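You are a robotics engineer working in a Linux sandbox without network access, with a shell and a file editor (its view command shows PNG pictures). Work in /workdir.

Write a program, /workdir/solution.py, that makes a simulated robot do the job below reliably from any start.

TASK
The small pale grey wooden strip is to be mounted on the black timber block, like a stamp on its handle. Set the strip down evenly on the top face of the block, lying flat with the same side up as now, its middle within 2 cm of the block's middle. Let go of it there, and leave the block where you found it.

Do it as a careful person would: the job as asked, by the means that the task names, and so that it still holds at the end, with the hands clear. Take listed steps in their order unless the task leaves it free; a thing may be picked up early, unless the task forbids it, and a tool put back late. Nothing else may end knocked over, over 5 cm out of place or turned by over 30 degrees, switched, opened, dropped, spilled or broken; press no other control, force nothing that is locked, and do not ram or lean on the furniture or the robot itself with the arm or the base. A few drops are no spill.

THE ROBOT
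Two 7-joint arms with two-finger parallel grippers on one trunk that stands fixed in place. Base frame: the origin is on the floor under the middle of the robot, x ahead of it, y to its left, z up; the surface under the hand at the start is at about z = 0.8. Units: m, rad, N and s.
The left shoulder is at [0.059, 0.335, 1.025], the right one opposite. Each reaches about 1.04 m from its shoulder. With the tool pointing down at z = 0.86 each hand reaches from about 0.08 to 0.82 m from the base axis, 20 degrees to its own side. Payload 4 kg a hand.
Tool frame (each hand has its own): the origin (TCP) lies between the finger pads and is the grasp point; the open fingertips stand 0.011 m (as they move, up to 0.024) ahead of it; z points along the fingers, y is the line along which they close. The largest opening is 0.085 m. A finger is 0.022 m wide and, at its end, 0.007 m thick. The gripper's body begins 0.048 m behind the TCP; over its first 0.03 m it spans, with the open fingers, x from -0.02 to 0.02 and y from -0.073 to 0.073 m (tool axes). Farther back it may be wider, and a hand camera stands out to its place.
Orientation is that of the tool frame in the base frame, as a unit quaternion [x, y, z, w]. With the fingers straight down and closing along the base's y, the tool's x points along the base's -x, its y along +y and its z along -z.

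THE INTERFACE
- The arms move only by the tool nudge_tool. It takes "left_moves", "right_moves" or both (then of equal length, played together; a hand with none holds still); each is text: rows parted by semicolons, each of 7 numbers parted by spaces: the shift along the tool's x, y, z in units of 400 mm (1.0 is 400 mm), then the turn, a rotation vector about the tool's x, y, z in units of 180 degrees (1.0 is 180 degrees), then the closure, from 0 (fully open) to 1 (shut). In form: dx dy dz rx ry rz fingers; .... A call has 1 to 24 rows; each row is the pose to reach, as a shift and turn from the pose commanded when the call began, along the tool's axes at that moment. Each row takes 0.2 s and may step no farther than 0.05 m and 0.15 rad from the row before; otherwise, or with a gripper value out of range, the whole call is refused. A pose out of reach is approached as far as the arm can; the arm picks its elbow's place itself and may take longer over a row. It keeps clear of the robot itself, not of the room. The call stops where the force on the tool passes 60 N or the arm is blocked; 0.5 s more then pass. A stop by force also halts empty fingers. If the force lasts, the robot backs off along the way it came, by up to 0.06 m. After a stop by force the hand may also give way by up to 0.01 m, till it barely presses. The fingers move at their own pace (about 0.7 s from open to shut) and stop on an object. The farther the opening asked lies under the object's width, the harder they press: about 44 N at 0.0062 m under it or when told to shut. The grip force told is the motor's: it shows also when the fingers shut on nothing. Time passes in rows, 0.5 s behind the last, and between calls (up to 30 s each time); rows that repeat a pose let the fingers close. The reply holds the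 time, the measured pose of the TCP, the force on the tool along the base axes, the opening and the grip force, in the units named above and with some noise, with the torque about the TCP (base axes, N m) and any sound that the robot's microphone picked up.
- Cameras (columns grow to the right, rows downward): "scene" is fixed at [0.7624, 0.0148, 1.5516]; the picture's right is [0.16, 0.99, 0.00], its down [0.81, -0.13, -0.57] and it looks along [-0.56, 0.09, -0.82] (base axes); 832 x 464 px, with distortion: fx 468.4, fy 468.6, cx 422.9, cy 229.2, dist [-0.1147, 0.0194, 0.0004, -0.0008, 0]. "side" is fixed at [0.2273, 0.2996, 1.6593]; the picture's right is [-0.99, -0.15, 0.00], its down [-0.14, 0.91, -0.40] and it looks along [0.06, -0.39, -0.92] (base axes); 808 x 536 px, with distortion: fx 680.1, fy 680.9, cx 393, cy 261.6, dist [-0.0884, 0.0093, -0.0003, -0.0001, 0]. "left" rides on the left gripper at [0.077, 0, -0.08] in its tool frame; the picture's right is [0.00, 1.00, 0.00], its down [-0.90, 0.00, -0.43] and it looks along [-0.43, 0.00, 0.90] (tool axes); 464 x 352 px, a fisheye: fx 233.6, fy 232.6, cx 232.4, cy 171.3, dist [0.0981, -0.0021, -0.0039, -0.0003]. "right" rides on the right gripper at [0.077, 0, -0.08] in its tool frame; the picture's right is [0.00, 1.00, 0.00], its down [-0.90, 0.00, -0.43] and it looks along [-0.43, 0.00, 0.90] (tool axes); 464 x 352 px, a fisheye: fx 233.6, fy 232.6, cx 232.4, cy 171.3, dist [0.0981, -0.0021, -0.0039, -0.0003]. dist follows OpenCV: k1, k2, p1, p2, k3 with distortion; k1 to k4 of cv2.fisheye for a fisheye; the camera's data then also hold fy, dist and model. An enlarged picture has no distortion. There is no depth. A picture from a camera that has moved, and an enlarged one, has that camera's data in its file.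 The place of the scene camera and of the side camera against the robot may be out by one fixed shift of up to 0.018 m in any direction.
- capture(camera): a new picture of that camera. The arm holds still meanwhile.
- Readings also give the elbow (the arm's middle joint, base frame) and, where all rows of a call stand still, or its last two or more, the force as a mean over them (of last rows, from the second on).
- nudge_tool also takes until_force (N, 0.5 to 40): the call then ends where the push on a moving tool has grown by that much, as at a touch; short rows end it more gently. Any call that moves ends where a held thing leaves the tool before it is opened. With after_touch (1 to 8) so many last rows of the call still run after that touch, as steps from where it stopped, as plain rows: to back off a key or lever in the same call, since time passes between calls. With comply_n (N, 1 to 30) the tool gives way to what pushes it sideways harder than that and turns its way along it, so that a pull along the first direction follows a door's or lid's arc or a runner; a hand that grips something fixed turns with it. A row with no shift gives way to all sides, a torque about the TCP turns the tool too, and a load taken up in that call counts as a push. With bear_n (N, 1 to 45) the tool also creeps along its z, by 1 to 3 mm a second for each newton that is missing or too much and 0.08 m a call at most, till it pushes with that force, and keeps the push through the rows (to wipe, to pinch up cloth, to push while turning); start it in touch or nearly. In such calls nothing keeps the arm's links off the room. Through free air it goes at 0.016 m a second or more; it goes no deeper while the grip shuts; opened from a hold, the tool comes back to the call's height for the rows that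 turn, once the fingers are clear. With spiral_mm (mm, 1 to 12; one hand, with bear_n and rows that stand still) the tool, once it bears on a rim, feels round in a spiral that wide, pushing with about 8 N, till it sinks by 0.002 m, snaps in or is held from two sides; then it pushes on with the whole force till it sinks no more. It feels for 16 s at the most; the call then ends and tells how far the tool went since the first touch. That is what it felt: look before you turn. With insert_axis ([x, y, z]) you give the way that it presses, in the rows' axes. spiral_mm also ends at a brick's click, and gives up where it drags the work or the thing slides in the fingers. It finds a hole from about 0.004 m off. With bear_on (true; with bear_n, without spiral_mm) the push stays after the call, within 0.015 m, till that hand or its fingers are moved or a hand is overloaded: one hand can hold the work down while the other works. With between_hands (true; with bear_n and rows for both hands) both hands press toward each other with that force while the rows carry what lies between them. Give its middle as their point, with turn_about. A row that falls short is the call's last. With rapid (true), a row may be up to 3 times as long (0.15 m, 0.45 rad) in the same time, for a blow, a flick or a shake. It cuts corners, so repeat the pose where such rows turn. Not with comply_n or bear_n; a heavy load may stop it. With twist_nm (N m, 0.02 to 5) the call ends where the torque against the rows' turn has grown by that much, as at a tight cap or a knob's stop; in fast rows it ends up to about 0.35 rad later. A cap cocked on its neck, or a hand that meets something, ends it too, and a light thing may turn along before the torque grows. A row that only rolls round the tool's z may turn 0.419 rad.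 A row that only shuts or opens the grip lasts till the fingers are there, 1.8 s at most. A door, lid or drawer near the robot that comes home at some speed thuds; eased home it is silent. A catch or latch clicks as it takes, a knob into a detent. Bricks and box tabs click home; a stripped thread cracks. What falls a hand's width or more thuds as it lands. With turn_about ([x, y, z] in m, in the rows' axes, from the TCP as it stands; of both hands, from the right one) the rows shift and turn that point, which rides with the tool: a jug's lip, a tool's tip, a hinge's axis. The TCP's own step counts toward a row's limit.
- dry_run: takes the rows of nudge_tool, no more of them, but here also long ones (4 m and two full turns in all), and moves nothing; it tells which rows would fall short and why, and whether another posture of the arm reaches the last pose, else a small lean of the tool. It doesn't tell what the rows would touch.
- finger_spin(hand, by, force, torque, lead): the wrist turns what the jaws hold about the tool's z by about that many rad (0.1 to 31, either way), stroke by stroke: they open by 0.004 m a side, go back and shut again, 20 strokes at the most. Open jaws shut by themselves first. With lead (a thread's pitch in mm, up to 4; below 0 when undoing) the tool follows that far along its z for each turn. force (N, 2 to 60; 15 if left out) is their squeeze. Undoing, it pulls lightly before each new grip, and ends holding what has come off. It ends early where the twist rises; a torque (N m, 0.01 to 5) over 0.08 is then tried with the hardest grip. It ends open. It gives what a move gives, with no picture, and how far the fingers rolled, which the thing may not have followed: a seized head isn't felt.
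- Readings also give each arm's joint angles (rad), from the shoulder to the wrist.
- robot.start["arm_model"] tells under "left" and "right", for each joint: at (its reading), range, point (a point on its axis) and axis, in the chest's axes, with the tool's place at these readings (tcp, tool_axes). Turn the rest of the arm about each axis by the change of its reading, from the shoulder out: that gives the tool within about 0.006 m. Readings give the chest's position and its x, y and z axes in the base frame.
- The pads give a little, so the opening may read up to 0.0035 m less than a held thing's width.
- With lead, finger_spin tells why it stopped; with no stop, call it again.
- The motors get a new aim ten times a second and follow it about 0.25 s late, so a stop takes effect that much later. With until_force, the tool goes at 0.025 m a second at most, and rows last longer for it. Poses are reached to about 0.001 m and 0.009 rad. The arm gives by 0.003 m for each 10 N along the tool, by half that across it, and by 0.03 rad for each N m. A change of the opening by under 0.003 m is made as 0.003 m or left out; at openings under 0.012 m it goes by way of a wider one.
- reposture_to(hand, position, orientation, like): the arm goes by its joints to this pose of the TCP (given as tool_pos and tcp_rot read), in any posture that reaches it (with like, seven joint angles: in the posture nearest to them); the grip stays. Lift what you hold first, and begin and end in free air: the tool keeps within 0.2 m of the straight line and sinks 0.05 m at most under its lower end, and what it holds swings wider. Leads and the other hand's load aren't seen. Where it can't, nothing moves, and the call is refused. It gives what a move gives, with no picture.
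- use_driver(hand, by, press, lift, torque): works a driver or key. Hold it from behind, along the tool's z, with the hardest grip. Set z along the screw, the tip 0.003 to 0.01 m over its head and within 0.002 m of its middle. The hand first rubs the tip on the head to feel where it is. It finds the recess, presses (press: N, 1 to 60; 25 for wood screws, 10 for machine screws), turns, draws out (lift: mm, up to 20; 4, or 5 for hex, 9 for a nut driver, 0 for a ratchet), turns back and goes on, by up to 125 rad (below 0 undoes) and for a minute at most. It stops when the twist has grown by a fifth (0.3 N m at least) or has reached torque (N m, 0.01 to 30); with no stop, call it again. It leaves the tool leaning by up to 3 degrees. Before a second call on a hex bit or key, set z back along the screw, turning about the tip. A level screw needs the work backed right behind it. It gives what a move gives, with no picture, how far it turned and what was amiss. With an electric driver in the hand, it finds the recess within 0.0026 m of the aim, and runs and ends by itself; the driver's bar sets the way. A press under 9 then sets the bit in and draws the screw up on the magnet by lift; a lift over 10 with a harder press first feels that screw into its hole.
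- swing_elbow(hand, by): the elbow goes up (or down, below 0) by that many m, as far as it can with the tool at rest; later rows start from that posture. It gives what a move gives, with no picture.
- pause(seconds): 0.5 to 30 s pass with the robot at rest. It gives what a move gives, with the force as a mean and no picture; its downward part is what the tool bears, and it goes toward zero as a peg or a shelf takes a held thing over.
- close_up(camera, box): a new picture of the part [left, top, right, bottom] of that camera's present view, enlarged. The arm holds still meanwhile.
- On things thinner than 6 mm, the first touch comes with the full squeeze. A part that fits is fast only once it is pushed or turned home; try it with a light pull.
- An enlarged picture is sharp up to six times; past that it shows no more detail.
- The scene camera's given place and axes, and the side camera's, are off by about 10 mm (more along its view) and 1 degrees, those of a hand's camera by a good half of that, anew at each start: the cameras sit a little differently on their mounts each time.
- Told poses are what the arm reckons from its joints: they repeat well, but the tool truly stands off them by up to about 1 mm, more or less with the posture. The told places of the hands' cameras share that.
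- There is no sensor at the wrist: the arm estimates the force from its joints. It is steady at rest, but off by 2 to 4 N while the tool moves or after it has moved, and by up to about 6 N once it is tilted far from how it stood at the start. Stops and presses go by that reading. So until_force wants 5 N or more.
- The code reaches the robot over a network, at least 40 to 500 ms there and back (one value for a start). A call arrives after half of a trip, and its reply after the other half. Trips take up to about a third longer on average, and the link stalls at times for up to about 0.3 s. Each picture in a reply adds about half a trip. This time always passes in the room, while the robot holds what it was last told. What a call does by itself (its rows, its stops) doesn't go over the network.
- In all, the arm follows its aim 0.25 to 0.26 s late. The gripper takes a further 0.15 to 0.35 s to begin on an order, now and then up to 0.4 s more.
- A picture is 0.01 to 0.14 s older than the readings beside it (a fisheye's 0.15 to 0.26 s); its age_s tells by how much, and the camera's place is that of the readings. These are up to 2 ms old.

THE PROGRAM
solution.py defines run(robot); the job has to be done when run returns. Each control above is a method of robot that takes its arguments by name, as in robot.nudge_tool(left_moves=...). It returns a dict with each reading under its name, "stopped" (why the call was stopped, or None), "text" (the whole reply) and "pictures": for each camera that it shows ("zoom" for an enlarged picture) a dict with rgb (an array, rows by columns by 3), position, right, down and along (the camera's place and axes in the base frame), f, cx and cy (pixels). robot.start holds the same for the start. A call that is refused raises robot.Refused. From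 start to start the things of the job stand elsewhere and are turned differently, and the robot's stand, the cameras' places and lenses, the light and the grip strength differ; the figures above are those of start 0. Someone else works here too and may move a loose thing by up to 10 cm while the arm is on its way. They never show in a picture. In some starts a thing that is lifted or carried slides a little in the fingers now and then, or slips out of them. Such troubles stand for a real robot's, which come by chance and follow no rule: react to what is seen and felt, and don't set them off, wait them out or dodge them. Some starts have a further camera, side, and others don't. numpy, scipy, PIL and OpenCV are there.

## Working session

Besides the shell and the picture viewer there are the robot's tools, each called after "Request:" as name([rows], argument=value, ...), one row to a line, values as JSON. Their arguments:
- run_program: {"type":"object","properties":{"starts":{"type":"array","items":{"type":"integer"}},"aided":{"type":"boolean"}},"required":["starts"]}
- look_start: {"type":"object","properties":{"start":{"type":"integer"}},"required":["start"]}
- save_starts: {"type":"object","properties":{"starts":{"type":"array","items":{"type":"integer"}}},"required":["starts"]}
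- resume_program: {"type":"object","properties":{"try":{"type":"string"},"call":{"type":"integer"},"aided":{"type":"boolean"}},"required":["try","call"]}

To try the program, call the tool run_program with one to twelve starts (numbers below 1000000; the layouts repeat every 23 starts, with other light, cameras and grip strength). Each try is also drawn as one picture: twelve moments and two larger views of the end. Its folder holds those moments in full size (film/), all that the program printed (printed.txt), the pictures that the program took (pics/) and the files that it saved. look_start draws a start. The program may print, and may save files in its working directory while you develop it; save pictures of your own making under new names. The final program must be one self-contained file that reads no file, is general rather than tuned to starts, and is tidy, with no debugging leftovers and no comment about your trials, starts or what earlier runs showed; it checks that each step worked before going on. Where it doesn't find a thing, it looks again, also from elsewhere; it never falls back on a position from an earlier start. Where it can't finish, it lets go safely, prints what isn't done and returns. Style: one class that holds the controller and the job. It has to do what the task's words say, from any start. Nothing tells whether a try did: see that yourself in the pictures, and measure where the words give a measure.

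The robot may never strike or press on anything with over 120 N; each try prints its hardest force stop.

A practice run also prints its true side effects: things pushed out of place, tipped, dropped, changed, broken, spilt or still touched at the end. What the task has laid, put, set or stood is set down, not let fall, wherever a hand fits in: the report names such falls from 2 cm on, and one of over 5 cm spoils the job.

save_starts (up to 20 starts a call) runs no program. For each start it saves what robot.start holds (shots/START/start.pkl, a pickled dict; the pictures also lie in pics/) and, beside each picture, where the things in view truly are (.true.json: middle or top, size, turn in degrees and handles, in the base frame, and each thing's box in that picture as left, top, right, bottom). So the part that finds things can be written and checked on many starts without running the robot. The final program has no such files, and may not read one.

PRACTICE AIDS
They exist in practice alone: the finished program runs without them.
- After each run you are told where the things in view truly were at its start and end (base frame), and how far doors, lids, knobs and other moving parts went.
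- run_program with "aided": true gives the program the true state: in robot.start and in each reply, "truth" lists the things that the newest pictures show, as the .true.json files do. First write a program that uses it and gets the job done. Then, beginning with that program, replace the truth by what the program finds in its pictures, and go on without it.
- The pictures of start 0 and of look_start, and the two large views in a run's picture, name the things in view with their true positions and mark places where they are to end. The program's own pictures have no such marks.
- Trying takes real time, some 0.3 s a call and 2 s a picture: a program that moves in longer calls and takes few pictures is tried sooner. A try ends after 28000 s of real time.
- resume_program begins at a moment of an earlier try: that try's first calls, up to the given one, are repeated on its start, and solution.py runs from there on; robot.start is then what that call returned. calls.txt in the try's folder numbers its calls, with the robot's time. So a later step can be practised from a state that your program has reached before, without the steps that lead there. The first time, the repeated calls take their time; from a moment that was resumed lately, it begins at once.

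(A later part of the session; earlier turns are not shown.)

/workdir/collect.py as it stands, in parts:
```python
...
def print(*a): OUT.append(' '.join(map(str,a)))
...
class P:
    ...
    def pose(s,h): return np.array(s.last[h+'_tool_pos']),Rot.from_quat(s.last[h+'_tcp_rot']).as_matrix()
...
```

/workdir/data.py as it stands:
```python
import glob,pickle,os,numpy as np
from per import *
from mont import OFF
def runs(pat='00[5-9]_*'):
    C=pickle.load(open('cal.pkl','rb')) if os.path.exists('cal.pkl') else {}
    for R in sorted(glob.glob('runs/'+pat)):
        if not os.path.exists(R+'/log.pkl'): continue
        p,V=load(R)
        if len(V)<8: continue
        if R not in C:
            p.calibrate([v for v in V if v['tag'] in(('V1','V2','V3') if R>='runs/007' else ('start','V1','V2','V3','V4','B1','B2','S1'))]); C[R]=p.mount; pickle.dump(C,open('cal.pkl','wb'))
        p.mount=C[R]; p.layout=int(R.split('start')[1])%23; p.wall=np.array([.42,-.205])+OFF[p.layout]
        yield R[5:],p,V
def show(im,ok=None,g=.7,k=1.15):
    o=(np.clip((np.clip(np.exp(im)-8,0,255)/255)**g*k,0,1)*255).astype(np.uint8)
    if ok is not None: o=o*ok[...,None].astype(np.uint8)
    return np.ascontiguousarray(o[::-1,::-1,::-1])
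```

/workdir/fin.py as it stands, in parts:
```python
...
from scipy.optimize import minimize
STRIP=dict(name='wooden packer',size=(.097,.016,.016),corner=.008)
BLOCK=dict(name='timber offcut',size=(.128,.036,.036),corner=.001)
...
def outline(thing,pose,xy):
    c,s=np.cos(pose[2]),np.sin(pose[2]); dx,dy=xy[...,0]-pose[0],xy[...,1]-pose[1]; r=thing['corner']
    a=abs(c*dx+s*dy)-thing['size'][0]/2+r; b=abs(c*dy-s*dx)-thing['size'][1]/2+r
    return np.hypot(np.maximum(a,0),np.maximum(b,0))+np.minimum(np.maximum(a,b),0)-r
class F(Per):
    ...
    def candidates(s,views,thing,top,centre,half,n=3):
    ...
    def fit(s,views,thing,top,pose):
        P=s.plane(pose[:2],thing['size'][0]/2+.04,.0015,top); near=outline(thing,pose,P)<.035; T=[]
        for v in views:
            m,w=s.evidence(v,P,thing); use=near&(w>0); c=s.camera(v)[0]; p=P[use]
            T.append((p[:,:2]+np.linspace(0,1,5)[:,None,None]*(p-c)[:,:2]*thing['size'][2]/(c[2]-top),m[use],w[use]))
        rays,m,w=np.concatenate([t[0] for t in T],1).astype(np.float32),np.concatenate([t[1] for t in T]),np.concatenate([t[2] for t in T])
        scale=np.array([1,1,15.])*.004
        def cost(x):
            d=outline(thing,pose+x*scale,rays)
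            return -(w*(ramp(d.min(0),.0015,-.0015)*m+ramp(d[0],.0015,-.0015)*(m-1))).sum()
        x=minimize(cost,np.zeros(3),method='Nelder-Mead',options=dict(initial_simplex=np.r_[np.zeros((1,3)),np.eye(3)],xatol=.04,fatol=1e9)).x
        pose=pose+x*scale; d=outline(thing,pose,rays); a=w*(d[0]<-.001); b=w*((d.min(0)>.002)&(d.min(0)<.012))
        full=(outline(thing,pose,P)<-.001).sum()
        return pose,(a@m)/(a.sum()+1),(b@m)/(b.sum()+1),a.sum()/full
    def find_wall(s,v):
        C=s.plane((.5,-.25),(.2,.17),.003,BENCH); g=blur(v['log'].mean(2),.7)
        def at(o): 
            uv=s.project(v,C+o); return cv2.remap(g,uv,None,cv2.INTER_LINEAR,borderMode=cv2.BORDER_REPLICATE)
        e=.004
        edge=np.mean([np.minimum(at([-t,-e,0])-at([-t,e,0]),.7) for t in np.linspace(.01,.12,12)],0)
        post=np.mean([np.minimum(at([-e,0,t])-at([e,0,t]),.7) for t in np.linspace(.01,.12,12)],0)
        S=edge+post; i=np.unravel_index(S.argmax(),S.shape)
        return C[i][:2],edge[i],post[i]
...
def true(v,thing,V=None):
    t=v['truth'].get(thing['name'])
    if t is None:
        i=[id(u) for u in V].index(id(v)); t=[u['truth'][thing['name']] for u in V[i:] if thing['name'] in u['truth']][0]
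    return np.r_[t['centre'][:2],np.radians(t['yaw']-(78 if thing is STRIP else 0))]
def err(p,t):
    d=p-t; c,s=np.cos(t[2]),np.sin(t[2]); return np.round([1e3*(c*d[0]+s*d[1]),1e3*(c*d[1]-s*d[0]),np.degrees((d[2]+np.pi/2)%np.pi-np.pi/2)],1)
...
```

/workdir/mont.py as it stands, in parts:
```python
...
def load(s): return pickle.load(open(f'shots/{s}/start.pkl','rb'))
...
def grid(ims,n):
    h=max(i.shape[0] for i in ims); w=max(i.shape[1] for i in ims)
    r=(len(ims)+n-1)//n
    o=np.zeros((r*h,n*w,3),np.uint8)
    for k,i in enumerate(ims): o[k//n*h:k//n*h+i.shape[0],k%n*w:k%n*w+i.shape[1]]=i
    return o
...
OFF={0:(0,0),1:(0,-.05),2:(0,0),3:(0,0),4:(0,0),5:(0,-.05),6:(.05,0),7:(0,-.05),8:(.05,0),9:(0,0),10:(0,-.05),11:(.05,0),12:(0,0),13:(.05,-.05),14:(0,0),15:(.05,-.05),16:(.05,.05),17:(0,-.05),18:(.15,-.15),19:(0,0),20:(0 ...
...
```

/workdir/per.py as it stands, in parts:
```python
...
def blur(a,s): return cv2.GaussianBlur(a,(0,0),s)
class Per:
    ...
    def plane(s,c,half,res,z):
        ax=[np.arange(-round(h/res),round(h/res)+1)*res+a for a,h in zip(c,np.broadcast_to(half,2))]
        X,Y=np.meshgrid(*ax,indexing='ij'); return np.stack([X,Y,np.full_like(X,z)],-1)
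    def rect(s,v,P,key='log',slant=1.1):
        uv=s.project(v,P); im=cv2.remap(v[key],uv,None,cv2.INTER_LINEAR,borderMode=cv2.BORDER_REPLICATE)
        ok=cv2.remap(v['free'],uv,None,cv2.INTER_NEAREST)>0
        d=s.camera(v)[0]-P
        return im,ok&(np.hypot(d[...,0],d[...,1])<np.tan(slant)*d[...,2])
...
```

View /workdir/v/m.png

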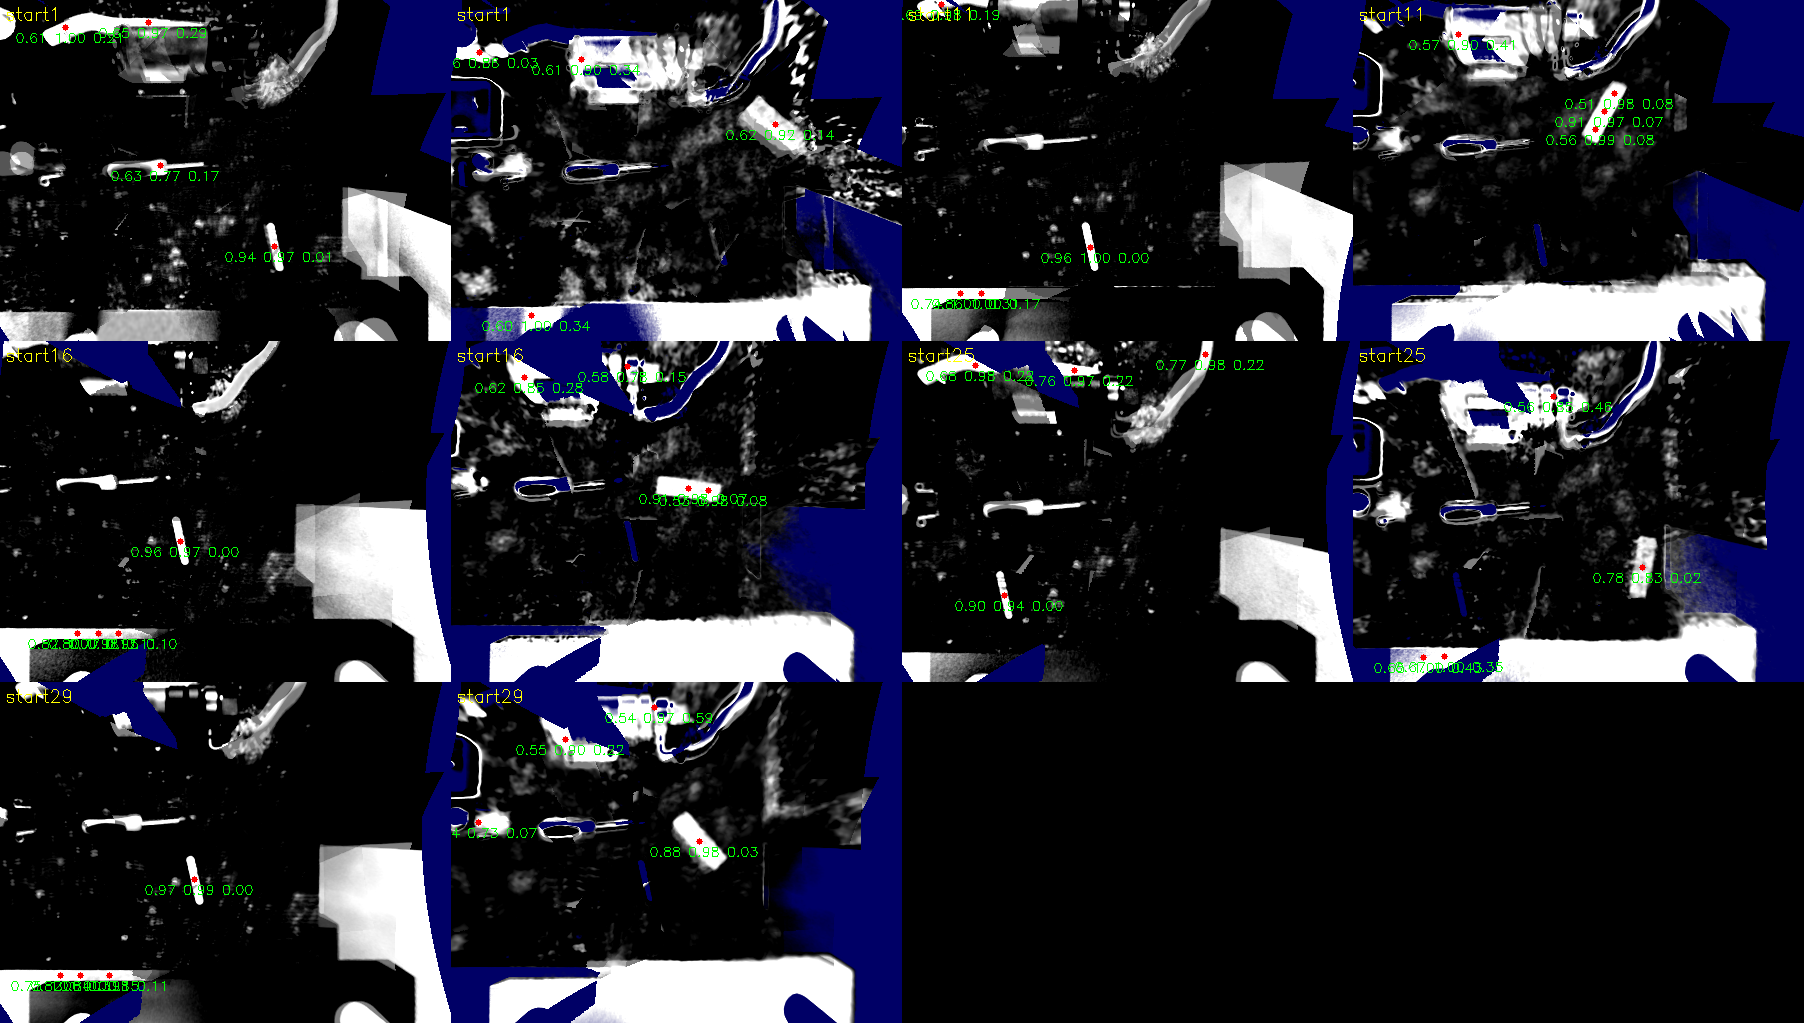

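```bash
cd /workdir && python - <<'E'
s=open('fin.py').read()
old=s[s.index("        pose=pose+x*scale; d="):s.index("    def find_wall")]
s=s.replace(old,"""        pose=pose+x*scale; d=outline(thing,pose,rays); gap=d.min(0)
        u,t=((rays[0]-pose[:2])@[[np.cos(pose[2]),-np.sin(pose[2])],[np.sin(pose[2]),np.cos(pose[2])]]).T
        L,W=np.array(thing['size'][:2])/2; ring=(gap>.002)&(gap<.012); end=(abs(t)<W)&(abs(u)>L-W)
        mean=lambda z,prior:((w*z)@m+10*prior)/((w*z).sum()+10)
        inside=mean(d[0]<-.001,0)
        around=np.array([mean(ring&z,.4) for z in (end&(u>0),end&(u<0),~end&(t>0),~end&(t<0))])
        full=(outline(thing,pose,P)<-.001).sum()
        return pose,inside-around.mean(),inside,around,(w*(d[0]<-.001)).sum()/full
""")
open('fin.py','w').write(s)
E
cat > t3.py <<'E'
from fin import *
for R,p,V in runs():
    U=[v for v in V if v['tag'] in('V1','V2','V3')]; o=R.ljust(12)
    if R<'007': U+=[v for v in V if v['tag']=='V4']
    for th in (STRIP,BLOCK):
        top=.8+th['size'][2]; C=p.candidates(U,th,top,(.47,0),(.3,.38),5); o+=' |'
        Fs=[p.fit(U,th,top,c[0]) for c in C]; t=true(U[0],th,V)
        good=[f for f in Fs if np.linalg.norm((f[0]-t)[:2])<.015]; bad=[f for f in Fs if np.linalg.norm((f[0]-t)[:2])>=.015]
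        g=max(good,key=lambda f:f[1]); o+=f" true {g[1]:.2f}"
        if bad: b=max(bad,key=lambda f:f[1]); o+=f" false {b[1]:.2f} at {b[0][:2]-p.wall+[.42,-.205]} seen {b[4]:.1f}"
    for tag,th in (('B1',BLOCK),('B2',BLOCK),('S1',STRIP)):
        v=[v for v in V if v['tag']==tag][0]; t=true(v,th,V); top=.8+th['size'][2]
        f=p.fit([v],th,top,p.candidates([v],th,top,t[:2],.13,1)[0][0]); o+=f" | {f[1]:.2f} {err(f[0],t)}"
    print(o)
E
python t3.py
```

```text
005_start15  | true 0.96 false 0.62 at [0.17 0.38] seen 1.0 | true 0.79 false 0.41 at [0.67 0.22] seen 2.1 | 0.71 [-1.4 -0.5  0.3] | 0.68 [ 0.1 -0.5  0.3] | 0.94 [ 0.1 -0.1  0.2]
005_start18  | true 0.92 false 0.57 at [ 0.14 -0.04] seen 1.3 | true 0.89 false 0.32 at [0.03 0.46] seen 1.1 | 0.93 [ 0.   1.4 -0.2] | 0.94 [-0.6  0.6 -0.1] | 0.94 [-0.  -1.8  0.1]
005_start20  | true 0.88 false 0.71 at [0.76 0.37] seen 1.3 | true 0.88 false 0.29 at [ 0.16 -0.05] seen 1.0 | 0.89 [-0.   0.5 -0.1] | 0.91 [ 0.7  0.9 -0.1] | 0.94 [-1.1 -0.4  0.2]
006_start1   | true 0.95 false 0.66 at [0.76 0.37] seen 1.3 | true 0.72 false 0.31 at [ 0.16 -0.08] seen 1.3 | 0.86 [ 1.1 -1.8 -0.7] | 0.89 [ 0.4 -2.1 -0.5] | 0.94 [-0.4  0.5  0.4]
006_start11  | true 0.98 false 0.72 at [0.17 0.29] seen 1.0 | true 0.91 false 0.50 at [0.69 0.24] seen 1.4 | 0.93 [-0.9  0.  -0.3] | 0.91 [-1.7 -0.  -0.2] | 0.95 [-1.   1.   0.3]
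006_start13  | true 0.87 false 0.73 at [0.17 0.34] seen 1.0 | true 0.83 false 0.36 at [0.67 0.22] seen 1.5 | 0.90 [-0.4 -0.1 -0.5] | 0.90 [-0.5 -0.1 -0.8] | 0.93 [-0.6 -1.1  0.2]
006_start17  | true 0.96 false 0.74 at [0.76 0.37] seen 1.1 | true 0.94 false 0.27 at [0.17 0.29] seen 1.1 | 0.96 [-0.9  0.4 -0.5] | 0.96 [-0.7  0.3 -0.7] | 0.94 [-0.9 -0.4  0.2]
006_start18  | true 0.92 false 0.58 at [ 0.14 -0.04] seen 1.3 | true 0.90 false 0.33 at [0.03 0.46] seen 1.1 | 0.94 [ 0.4  1.3 -0.2] | 0.93 [-0.1  0.9  0. ] | 0.94 [ 0.3 -1.8  0.2]
006_start20  | true 0.87 false 0.70 at [0.76 0.36] seen 1.3 | true 0.88 false 0.17 at [ 0.16 -0.09] seen 1.2 | 0.90 [ 0.   0.6 -0. ] | 0.91 [0.6 0.6 0. ] | 0.94 [-0.8 -0.8  0.1]
006_start5   | true 0.96 false 0.59 at [0.77 0.33] seen 1.1 | true 0.83 false 0.27 at [0.16 0.29] seen 1.1 | 0.93 [ 0.3 -1.5  0.6] | 0.93 [-0.3 -1.9  0.5] | 0.95 [-0.3  1.2  0.4]
007_start16  | true 0.95 false 0.64 at [0.17 0.23] seen 1.0 | true 0.91 false 0.48 at [0.68 0.25] seen 0.8 | 0.91 [-0.1  0.1  0.5] | 0.92 [0.9 0.1 0.4] | 0.95 [-0.5  0.4  0.4]
007_start19  | true 0.97 false 0.73 at [0.76 0.11] seen 0.9 | true 0.91 false 0.48 at [0.17 0.3 ] seen 0.8 | 0.91 [-0.  -0.7  0.1] | 0.91 [ 0.7 -0.7  0.3] | 0.95 [ 0.5 -1.   0.4]
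007_start21  | true 0.96 false 0.67 at [0.77 0.33] seen 0.8 | true 0.96 false 0.40 at [0.16 0.3 ] seen 0.9 | 0.94 [-0.2  0.2  0.3] | 0.95 [-0.7 -0.1  0.3] | 0.95 [-0.1  0.6  0.2]
007_start25  | true 0.90 false 0.72 at [0.76 0.1 ] seen 0.9 | true 0.82 false 0.43 at [0.17 0.31] seen 0.8 | 0.92 [0.4 1.3 0.1] | 0.89 [ 0.2  2.1 -0. ] | 0.95 [-0.8  0.9  0.2]
007_start27  | true 0.95 false 0.70 at [0.76 0.1 ] seen 0.9 | true 0.93 false 0.44 at [0.17 0.3 ] seen 0.9 | 0.93 [ 0.2 -0.8 -0.1] | 0.91 [ 0.9 -0.6 -0.4] | 0.95 [1.  0.2 0.5]
007_start29  | true 0.97 false 0.62 at [0.17 0.32] seen 1.0 | true 0.95 false 0.48 at [0.64 0.2 ] seen 1.4 | 0.95 [0.6 0.2 0.3] | 0.95 [ 0.3 -0.5  0.3] | 0.95 [ 0.1 -0.4  0.4]
007_start30  | true 0.90 false 0.81 at [0.76 0.37] seen 0.6 | true 0.91 false 0.50 at [0.17 0.36] seen 0.8 | 0.92 [ 1.3 -0.4 -0.7] | 0.89 [ 1.4  0.2 -0.5] | 0.95 [ 0.9 -0.   0.5]
007_start31  | true 0.93 false 0.61 at [0.17 0.33] seen 1.0 | true 0.86 false 0.44 at [0.12 0.32] seen 0.9 | 0.89 [ 1.3 -1.9  0.8] | 0.87 [ 1.5 -1.1  0.5] | 0.93 [ 0.8 -0.9  0.5]
007_start32  | true 0.97 false 0.70 at [0.75 0.11] seen 0.9 | true 0.89 false 0.32 at [ 0.16 -0.13] seen 1.3 | 0.89 [ 1.2 -0.2  0.6] | 0.89 [ 0.5 -1.   0.7] | 0.95 [-0.3  1.3  0.4]
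007_start33  | true 0.97 false 0.84 at [0.76 0.37] seen 0.8 | true 0.88 false 0.40 at [0.16 0.35] seen 0.9 | 0.87 [-1.2 -0.5 -0.1] | 0.85 [-1.4 -0.1  0.1] | 0.95 [-0.3 -0.3  0.2]
007_start35  | true 0.94 false 0.69 at [0.67 0.18] seen 1.7 | true 0.82 false 0.40 at [0.16 0.3 ] seen 0.8 | 0.86 [ 0.2 -0.5 -0.7] | 0.83 [-0.6  0.2 -0.8] | 0.93 [-1.2  1.   0.2]
007_start37  | true 0.96 false 0.76 at [0.76 0.1 ] seen 1.0 | true 0.83 false 0.51 at [0.17 0.31] seen 0.7 | 0.83 [ 2.2  0.2 -0.4] | 0.84 [ 2.4  0.5 -0.1] | 0.94 [-0.6  0.2  0.6]
```

```bash
cd /workdir && cat > t5.py <<'E'
from fin import *
from mont import grid
ims=[]
for R,p,V in runs():
    if R in('005_start1','005_start18','005_start20'): continue
    o=R[4:].ljust(8)
    for tag,th in (('S2',STRIP),('S3',STRIP),('G1',STRIP),('H2',STRIP),('R1',STRIP),('R2',STRIP)):
        U=[v for v in V if v['tag']==tag]
        if not U: continue
        v=U[-1]; t=true(v,th,V); top=v['truth'][th['name']]['centre'][2]+.008
        f=p.fit([v],th,top,t+[.003,-.003,.03]); o+=f" |{tag} {f[1]:.2f} {f[2]:.2f} {err(f[0],t)}"
    print(o)
E
python t5.py
```

```text
start15  |S2 0.82 0.85 [ 0.5 -0.1  0.2] |G1 0.59 0.73 [ 0.8 -9.6 15.4] |H2 0.49 0.64 [-13.6 -19.5  30.8] |R1 0.61 0.79 [-0.4  0.3 -0.1] |R2 0.89 0.97 [-0.7  0.2 -0.1]
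start1   |S2 0.92 0.98 [ 0.4 -0.3 -0.1] |S3 0.82 0.94 [ 0.3 -0.4 -0.2] |G1 0.75 0.90 [ 0.5  4.6 -7.2] |H2 0.64 0.77 [  0.5   6.  -12.3] |R1 0.88 0.97 [ 0.5 -1.3  0.1] |R2 0.95 0.98 [ 0.5 -1.2  0.1]
start11  |S2 0.83 0.86 [-1.4  0.  -0.2] |S3 0.41 0.53 [-3.1 -0.3 -0.4] |G1 0.43 0.57 [ -0.2 -11.1  16.5] |H2 0.60 0.75 [-0.8 -8.4 13.4] |R1 0.94 0.98 [-1.4 -0.7 -0.1] |R2 0.95 0.98 [-0.8 -0.5 -0. ]
start13  |S2 0.89 0.93 [ 0.4 -0.7  0.3] |S3 0.41 0.58 [-0.3 -0.5  0.4] |G1 0.39 0.62 [-0.4 -1.1  0.3] |H2 0.62 0.77 [-0.7  8.1 11.8] |R1 0.94 0.97 [-1.3  0.6  0.8] |R2 0.95 0.98 [-1.   0.6  0.7]
start17  |S2 0.88 0.91 [-0.  -0.6  0.1] |S3 0.52 0.64 [-1.2 -0.8  0.3] |G1 0.68 0.82 [-0.7 -8.7 12.3] |H2 0.42 0.55 [  2.1  10.6 -15.3] |R1 0.81 0.84 [ 1.1 -0.1  0. ] |R2 0.95 0.98 [ 1.5 -0.8 -0. ]Traceback (most recent call last):
  File "/workdir/t5.py", line 11, in <module>
    f=p.fit([v],th,top,t+[.003,-.003,.03]); o+=f" |{tag} {f[1]:.2f} {f[2]:.2f} {err(f[0],t)}"
  File "/workdir/fin.py", line 44, in fit
    m,w=s.evidence(v,P,thing); use=near&(w>0); c=s.camera(v)[0]; p=P[use]
        ~~~~~~~~~~^^^^^^^^^^^
  File "/workdir/fin.py", line 20, in evidence
    if 'tone' not in v: s.prep(v)
                        ~~~~~~^^^
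  File "/workdir/fin.py", line 17, in prep
    level=np.percentile(t[:,0],40); tint=np.median(t[abs(t[:,0]-level)<.25,1])
    return _quantile_unchecked(
        a, q, axis, out, overwrite_input, method, keepdims, weights)
    return _ureduce(a,
                    func=_quantile_ureduce_func,
    ...<5 lines>...
                    overwrite_input=overwrite_input,
                    method=method)
    r = func(a, **kwargs)
    result = _quantile(arr,
                       quantiles=q,
    ...<2 lines>...
                       out=out,
                       weights=wgt)
    slices_having_nans = np.isnan(arr[-1, ...])
                                  ~~~^^^^^^^^^
IndexError: index -1 is out of bounds for axis 0 with size 0
```

```bash
cd /workdir && cat > t2.py <<'E'
from fin import *
from mont import grid
def n8(a,lo,hi,ok): return np.ascontiguousarray(np.repeat((np.clip((a-lo)/(hi-lo),0,1)*255*ok).astype(np.uint8)[::-1,::-1,None],3,2))
rows=[[],[],[],[]]
for R,p,V in runs():
    if R not in('006_start1','006_start18','006_start11','007_start29','007_start25'): continue
    for tag in('S3','H2'):
        v=[v for v in V if v['tag']==tag][-1]
        b=v['truth']['wooden packer']['centre']
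        P=p.plane(b[:2],(.09,.09),.001,b[2]+(.008 if tag=='S3' else -.016)); im,ok=p.rect(v,P); o=show(im,ok); cv2.putText(o,R[4:]+tag,(5,20),0,.5,(0,255,255))
        g=im.mean(2); c=blur(im[...,2]-im[...,0],1.2); gr=blur(im[...,1]-(im[...,0]+im[...,2])/2,1.2)
        rows[0].append(o); rows[1].append(n8(c-np.median(c[ok]),-.12,.12,ok)); rows[2].append(n8(gr-np.median(gr[ok]),-.06,.1,ok)); rows[3].append(n8(g-np.median(g[ok]),-.8,1,ok))
cv2.imwrite('v/m.png',grid(sum(rows,[]),len(rows[0])))
E
python t2.py
```

```text
(no output)
```

View /workdir/v/m.png

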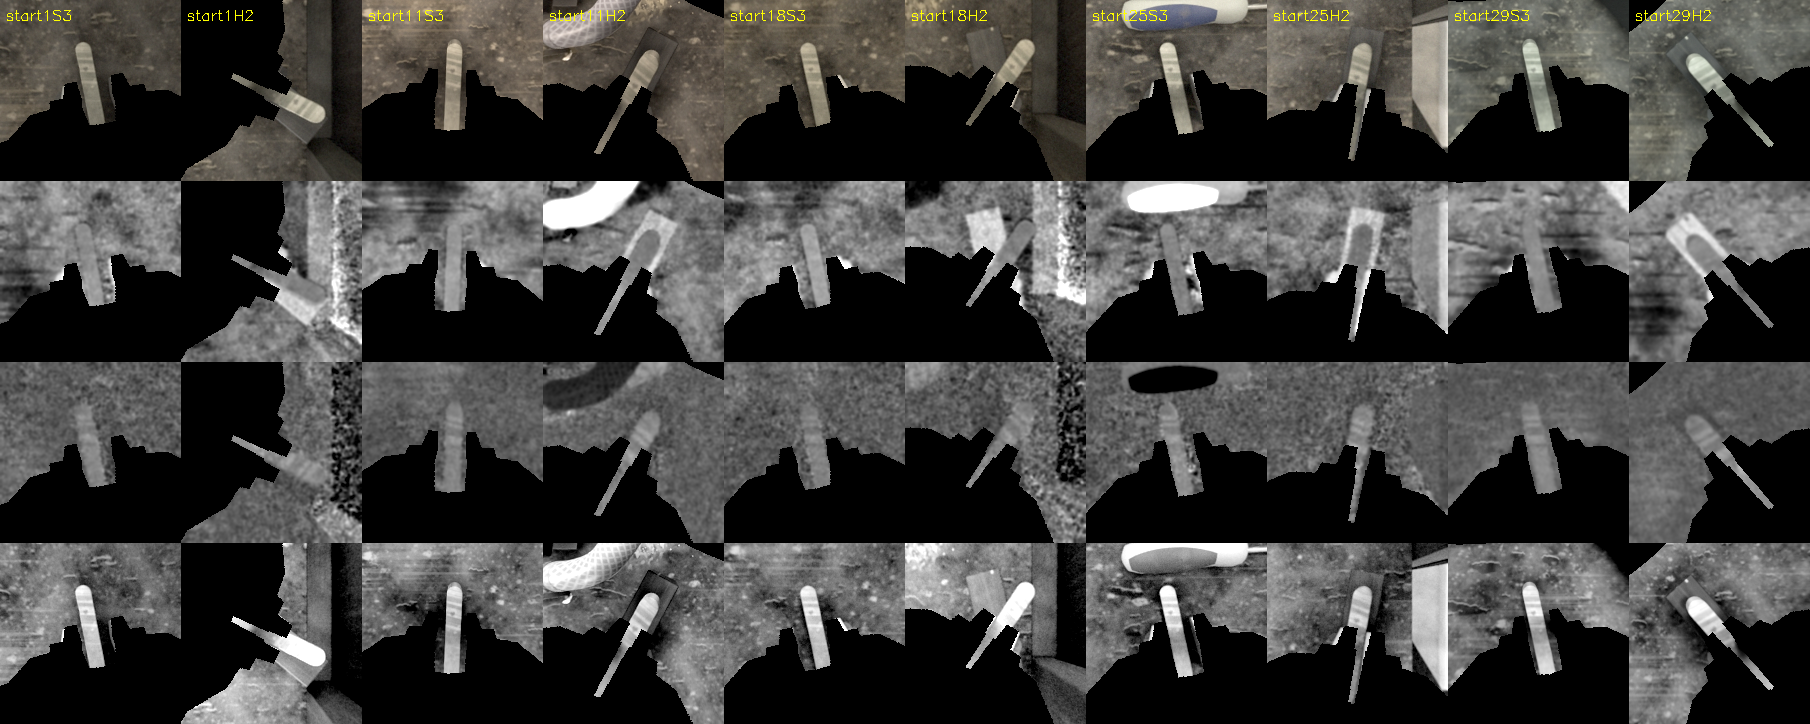

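```bash
cd /workdir && cat > t6.py <<'E'
from mont import *
from scipy.spatial.transform import Rotation as Rot
np.set_printoptions(suppress=True,linewidth=200,precision=2)
rows=[]
for s in range(40):
    S=load(s); o=np.array(OFF[s%23]); r=np.array(S['right_tool_pos']); l=np.array(S['left_tool_pos'])
    R=Rot.from_quat(S['right_tcp_rot']).as_matrix(); L=Rot.from_quat(S['left_tcp_rot']).as_matrix()
    rows.append(np.r_[s,r[:2]-o-[.437,-.203],r[2],l,R[0,0],L[0,0],S['right_joint angles'][6],S['left_joint angles'][6],r[:2]])
rows=np.array(rows); print(rows[np.argsort(-rows[:,1])][:22]); print(rows.min(0)); print(rows.max(0))
E
python t6.py
```

```text
[[21.    0.1   0.12  1.    0.51  0.46  1.05 -1.   -1.    2.47 -2.56  0.54 -0.08]
 [25.    0.02  0.14  1.09  0.52  0.38  1.01 -1.   -1.    2.55 -2.71  0.46 -0.06]
 [30.    0.01  0.15  1.07  0.5   0.34  1.   -1.   -1.    2.49  2.68  0.45 -0.1 ]
 [23.    0.01  0.1   1.05  0.49  0.23  1.02 -1.   -1.    2.43  2.56  0.45 -0.11]
 [20.    0.01  0.13  1.07  0.5   0.22  1.01 -1.   -1.    2.49  2.68  0.44 -0.12]
 [ 2.    0.01  0.08  1.08  0.48  0.26  1.04 -1.   -1.    2.47  2.71  0.44 -0.12]
 [ 5.    0.    0.13  1.05  0.5   0.32  1.   -1.   -1.    2.44  2.67  0.44 -0.13]
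 [ 1.    0.   -0.18  1.08  0.38  0.    1.01 -1.   -1.   -2.52  2.29  0.44 -0.43]
 [28.    0.    0.12  1.07  0.48  0.26  1.07 -1.   -1.    2.46  2.5   0.44 -0.14]
 [17.   -0.02 -0.18  1.09  0.54 -0.01  1.06 -1.   -1.   -2.59  2.48  0.42 -0.43]
 [24.   -0.03 -0.11  1.09  0.38 -0.01  0.99 -1.   -1.    2.52  2.38  0.4  -0.36]
 [29.   -0.05  0.07  1.07  0.48  0.26  1.   -1.   -1.    2.44  2.65  0.44 -0.13]
 [31.   -0.05  0.05  1.1   0.52  0.14  0.99 -1.   -1.    2.54  2.48  0.43 -0.15]
 [ 6.   -0.06  0.05  1.1   0.41  0.2   1.1  -1.   -1.    2.54  2.31  0.43 -0.16]
 [11.   -0.06  0.04  1.1   0.48  0.26  1.02 -1.   -1.    2.53  2.84  0.43 -0.16]
 [39.   -0.06 -0.01  1.08  0.5   0.21  1.04 -1.   -1.    2.5   2.68  0.43 -0.16]
 [34.   -0.06  0.04  1.1   0.48  0.26  1.08 -1.   -1.    2.54  2.88  0.43 -0.17]
 [38.   -0.06  0.08  1.1   0.52  0.15  1.02 -1.   -1.    2.47  2.5   0.42 -0.18]
 [13.   -0.06  0.07  1.1   0.43  0.15  1.09 -1.   -1.    2.52  2.53  0.42 -0.18]
 [ 0.   -0.08  0.1   1.    0.5   0.22  1.05 -1.   -1.    2.41  2.67  0.36 -0.1 ]
 [32.   -0.08  0.09  1.01  0.48  0.26  1.09 -1.   -1.    2.42  2.59  0.36 -0.12]
 [15.   -0.08  0.04  1.1   0.51  0.18  1.   -1.   -1.    2.47  2.45  0.41 -0.22]]
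[ 0.   -0.13 -0.22  1.    0.37 -0.01  0.99 -1.   -1.   -2.59 -2.71  0.32 -0.58]
[39.    0.1   0.15  1.1   0.54  0.46  1.1  -1.   -1.    2.68  2.88  0.54 -0.06]
```

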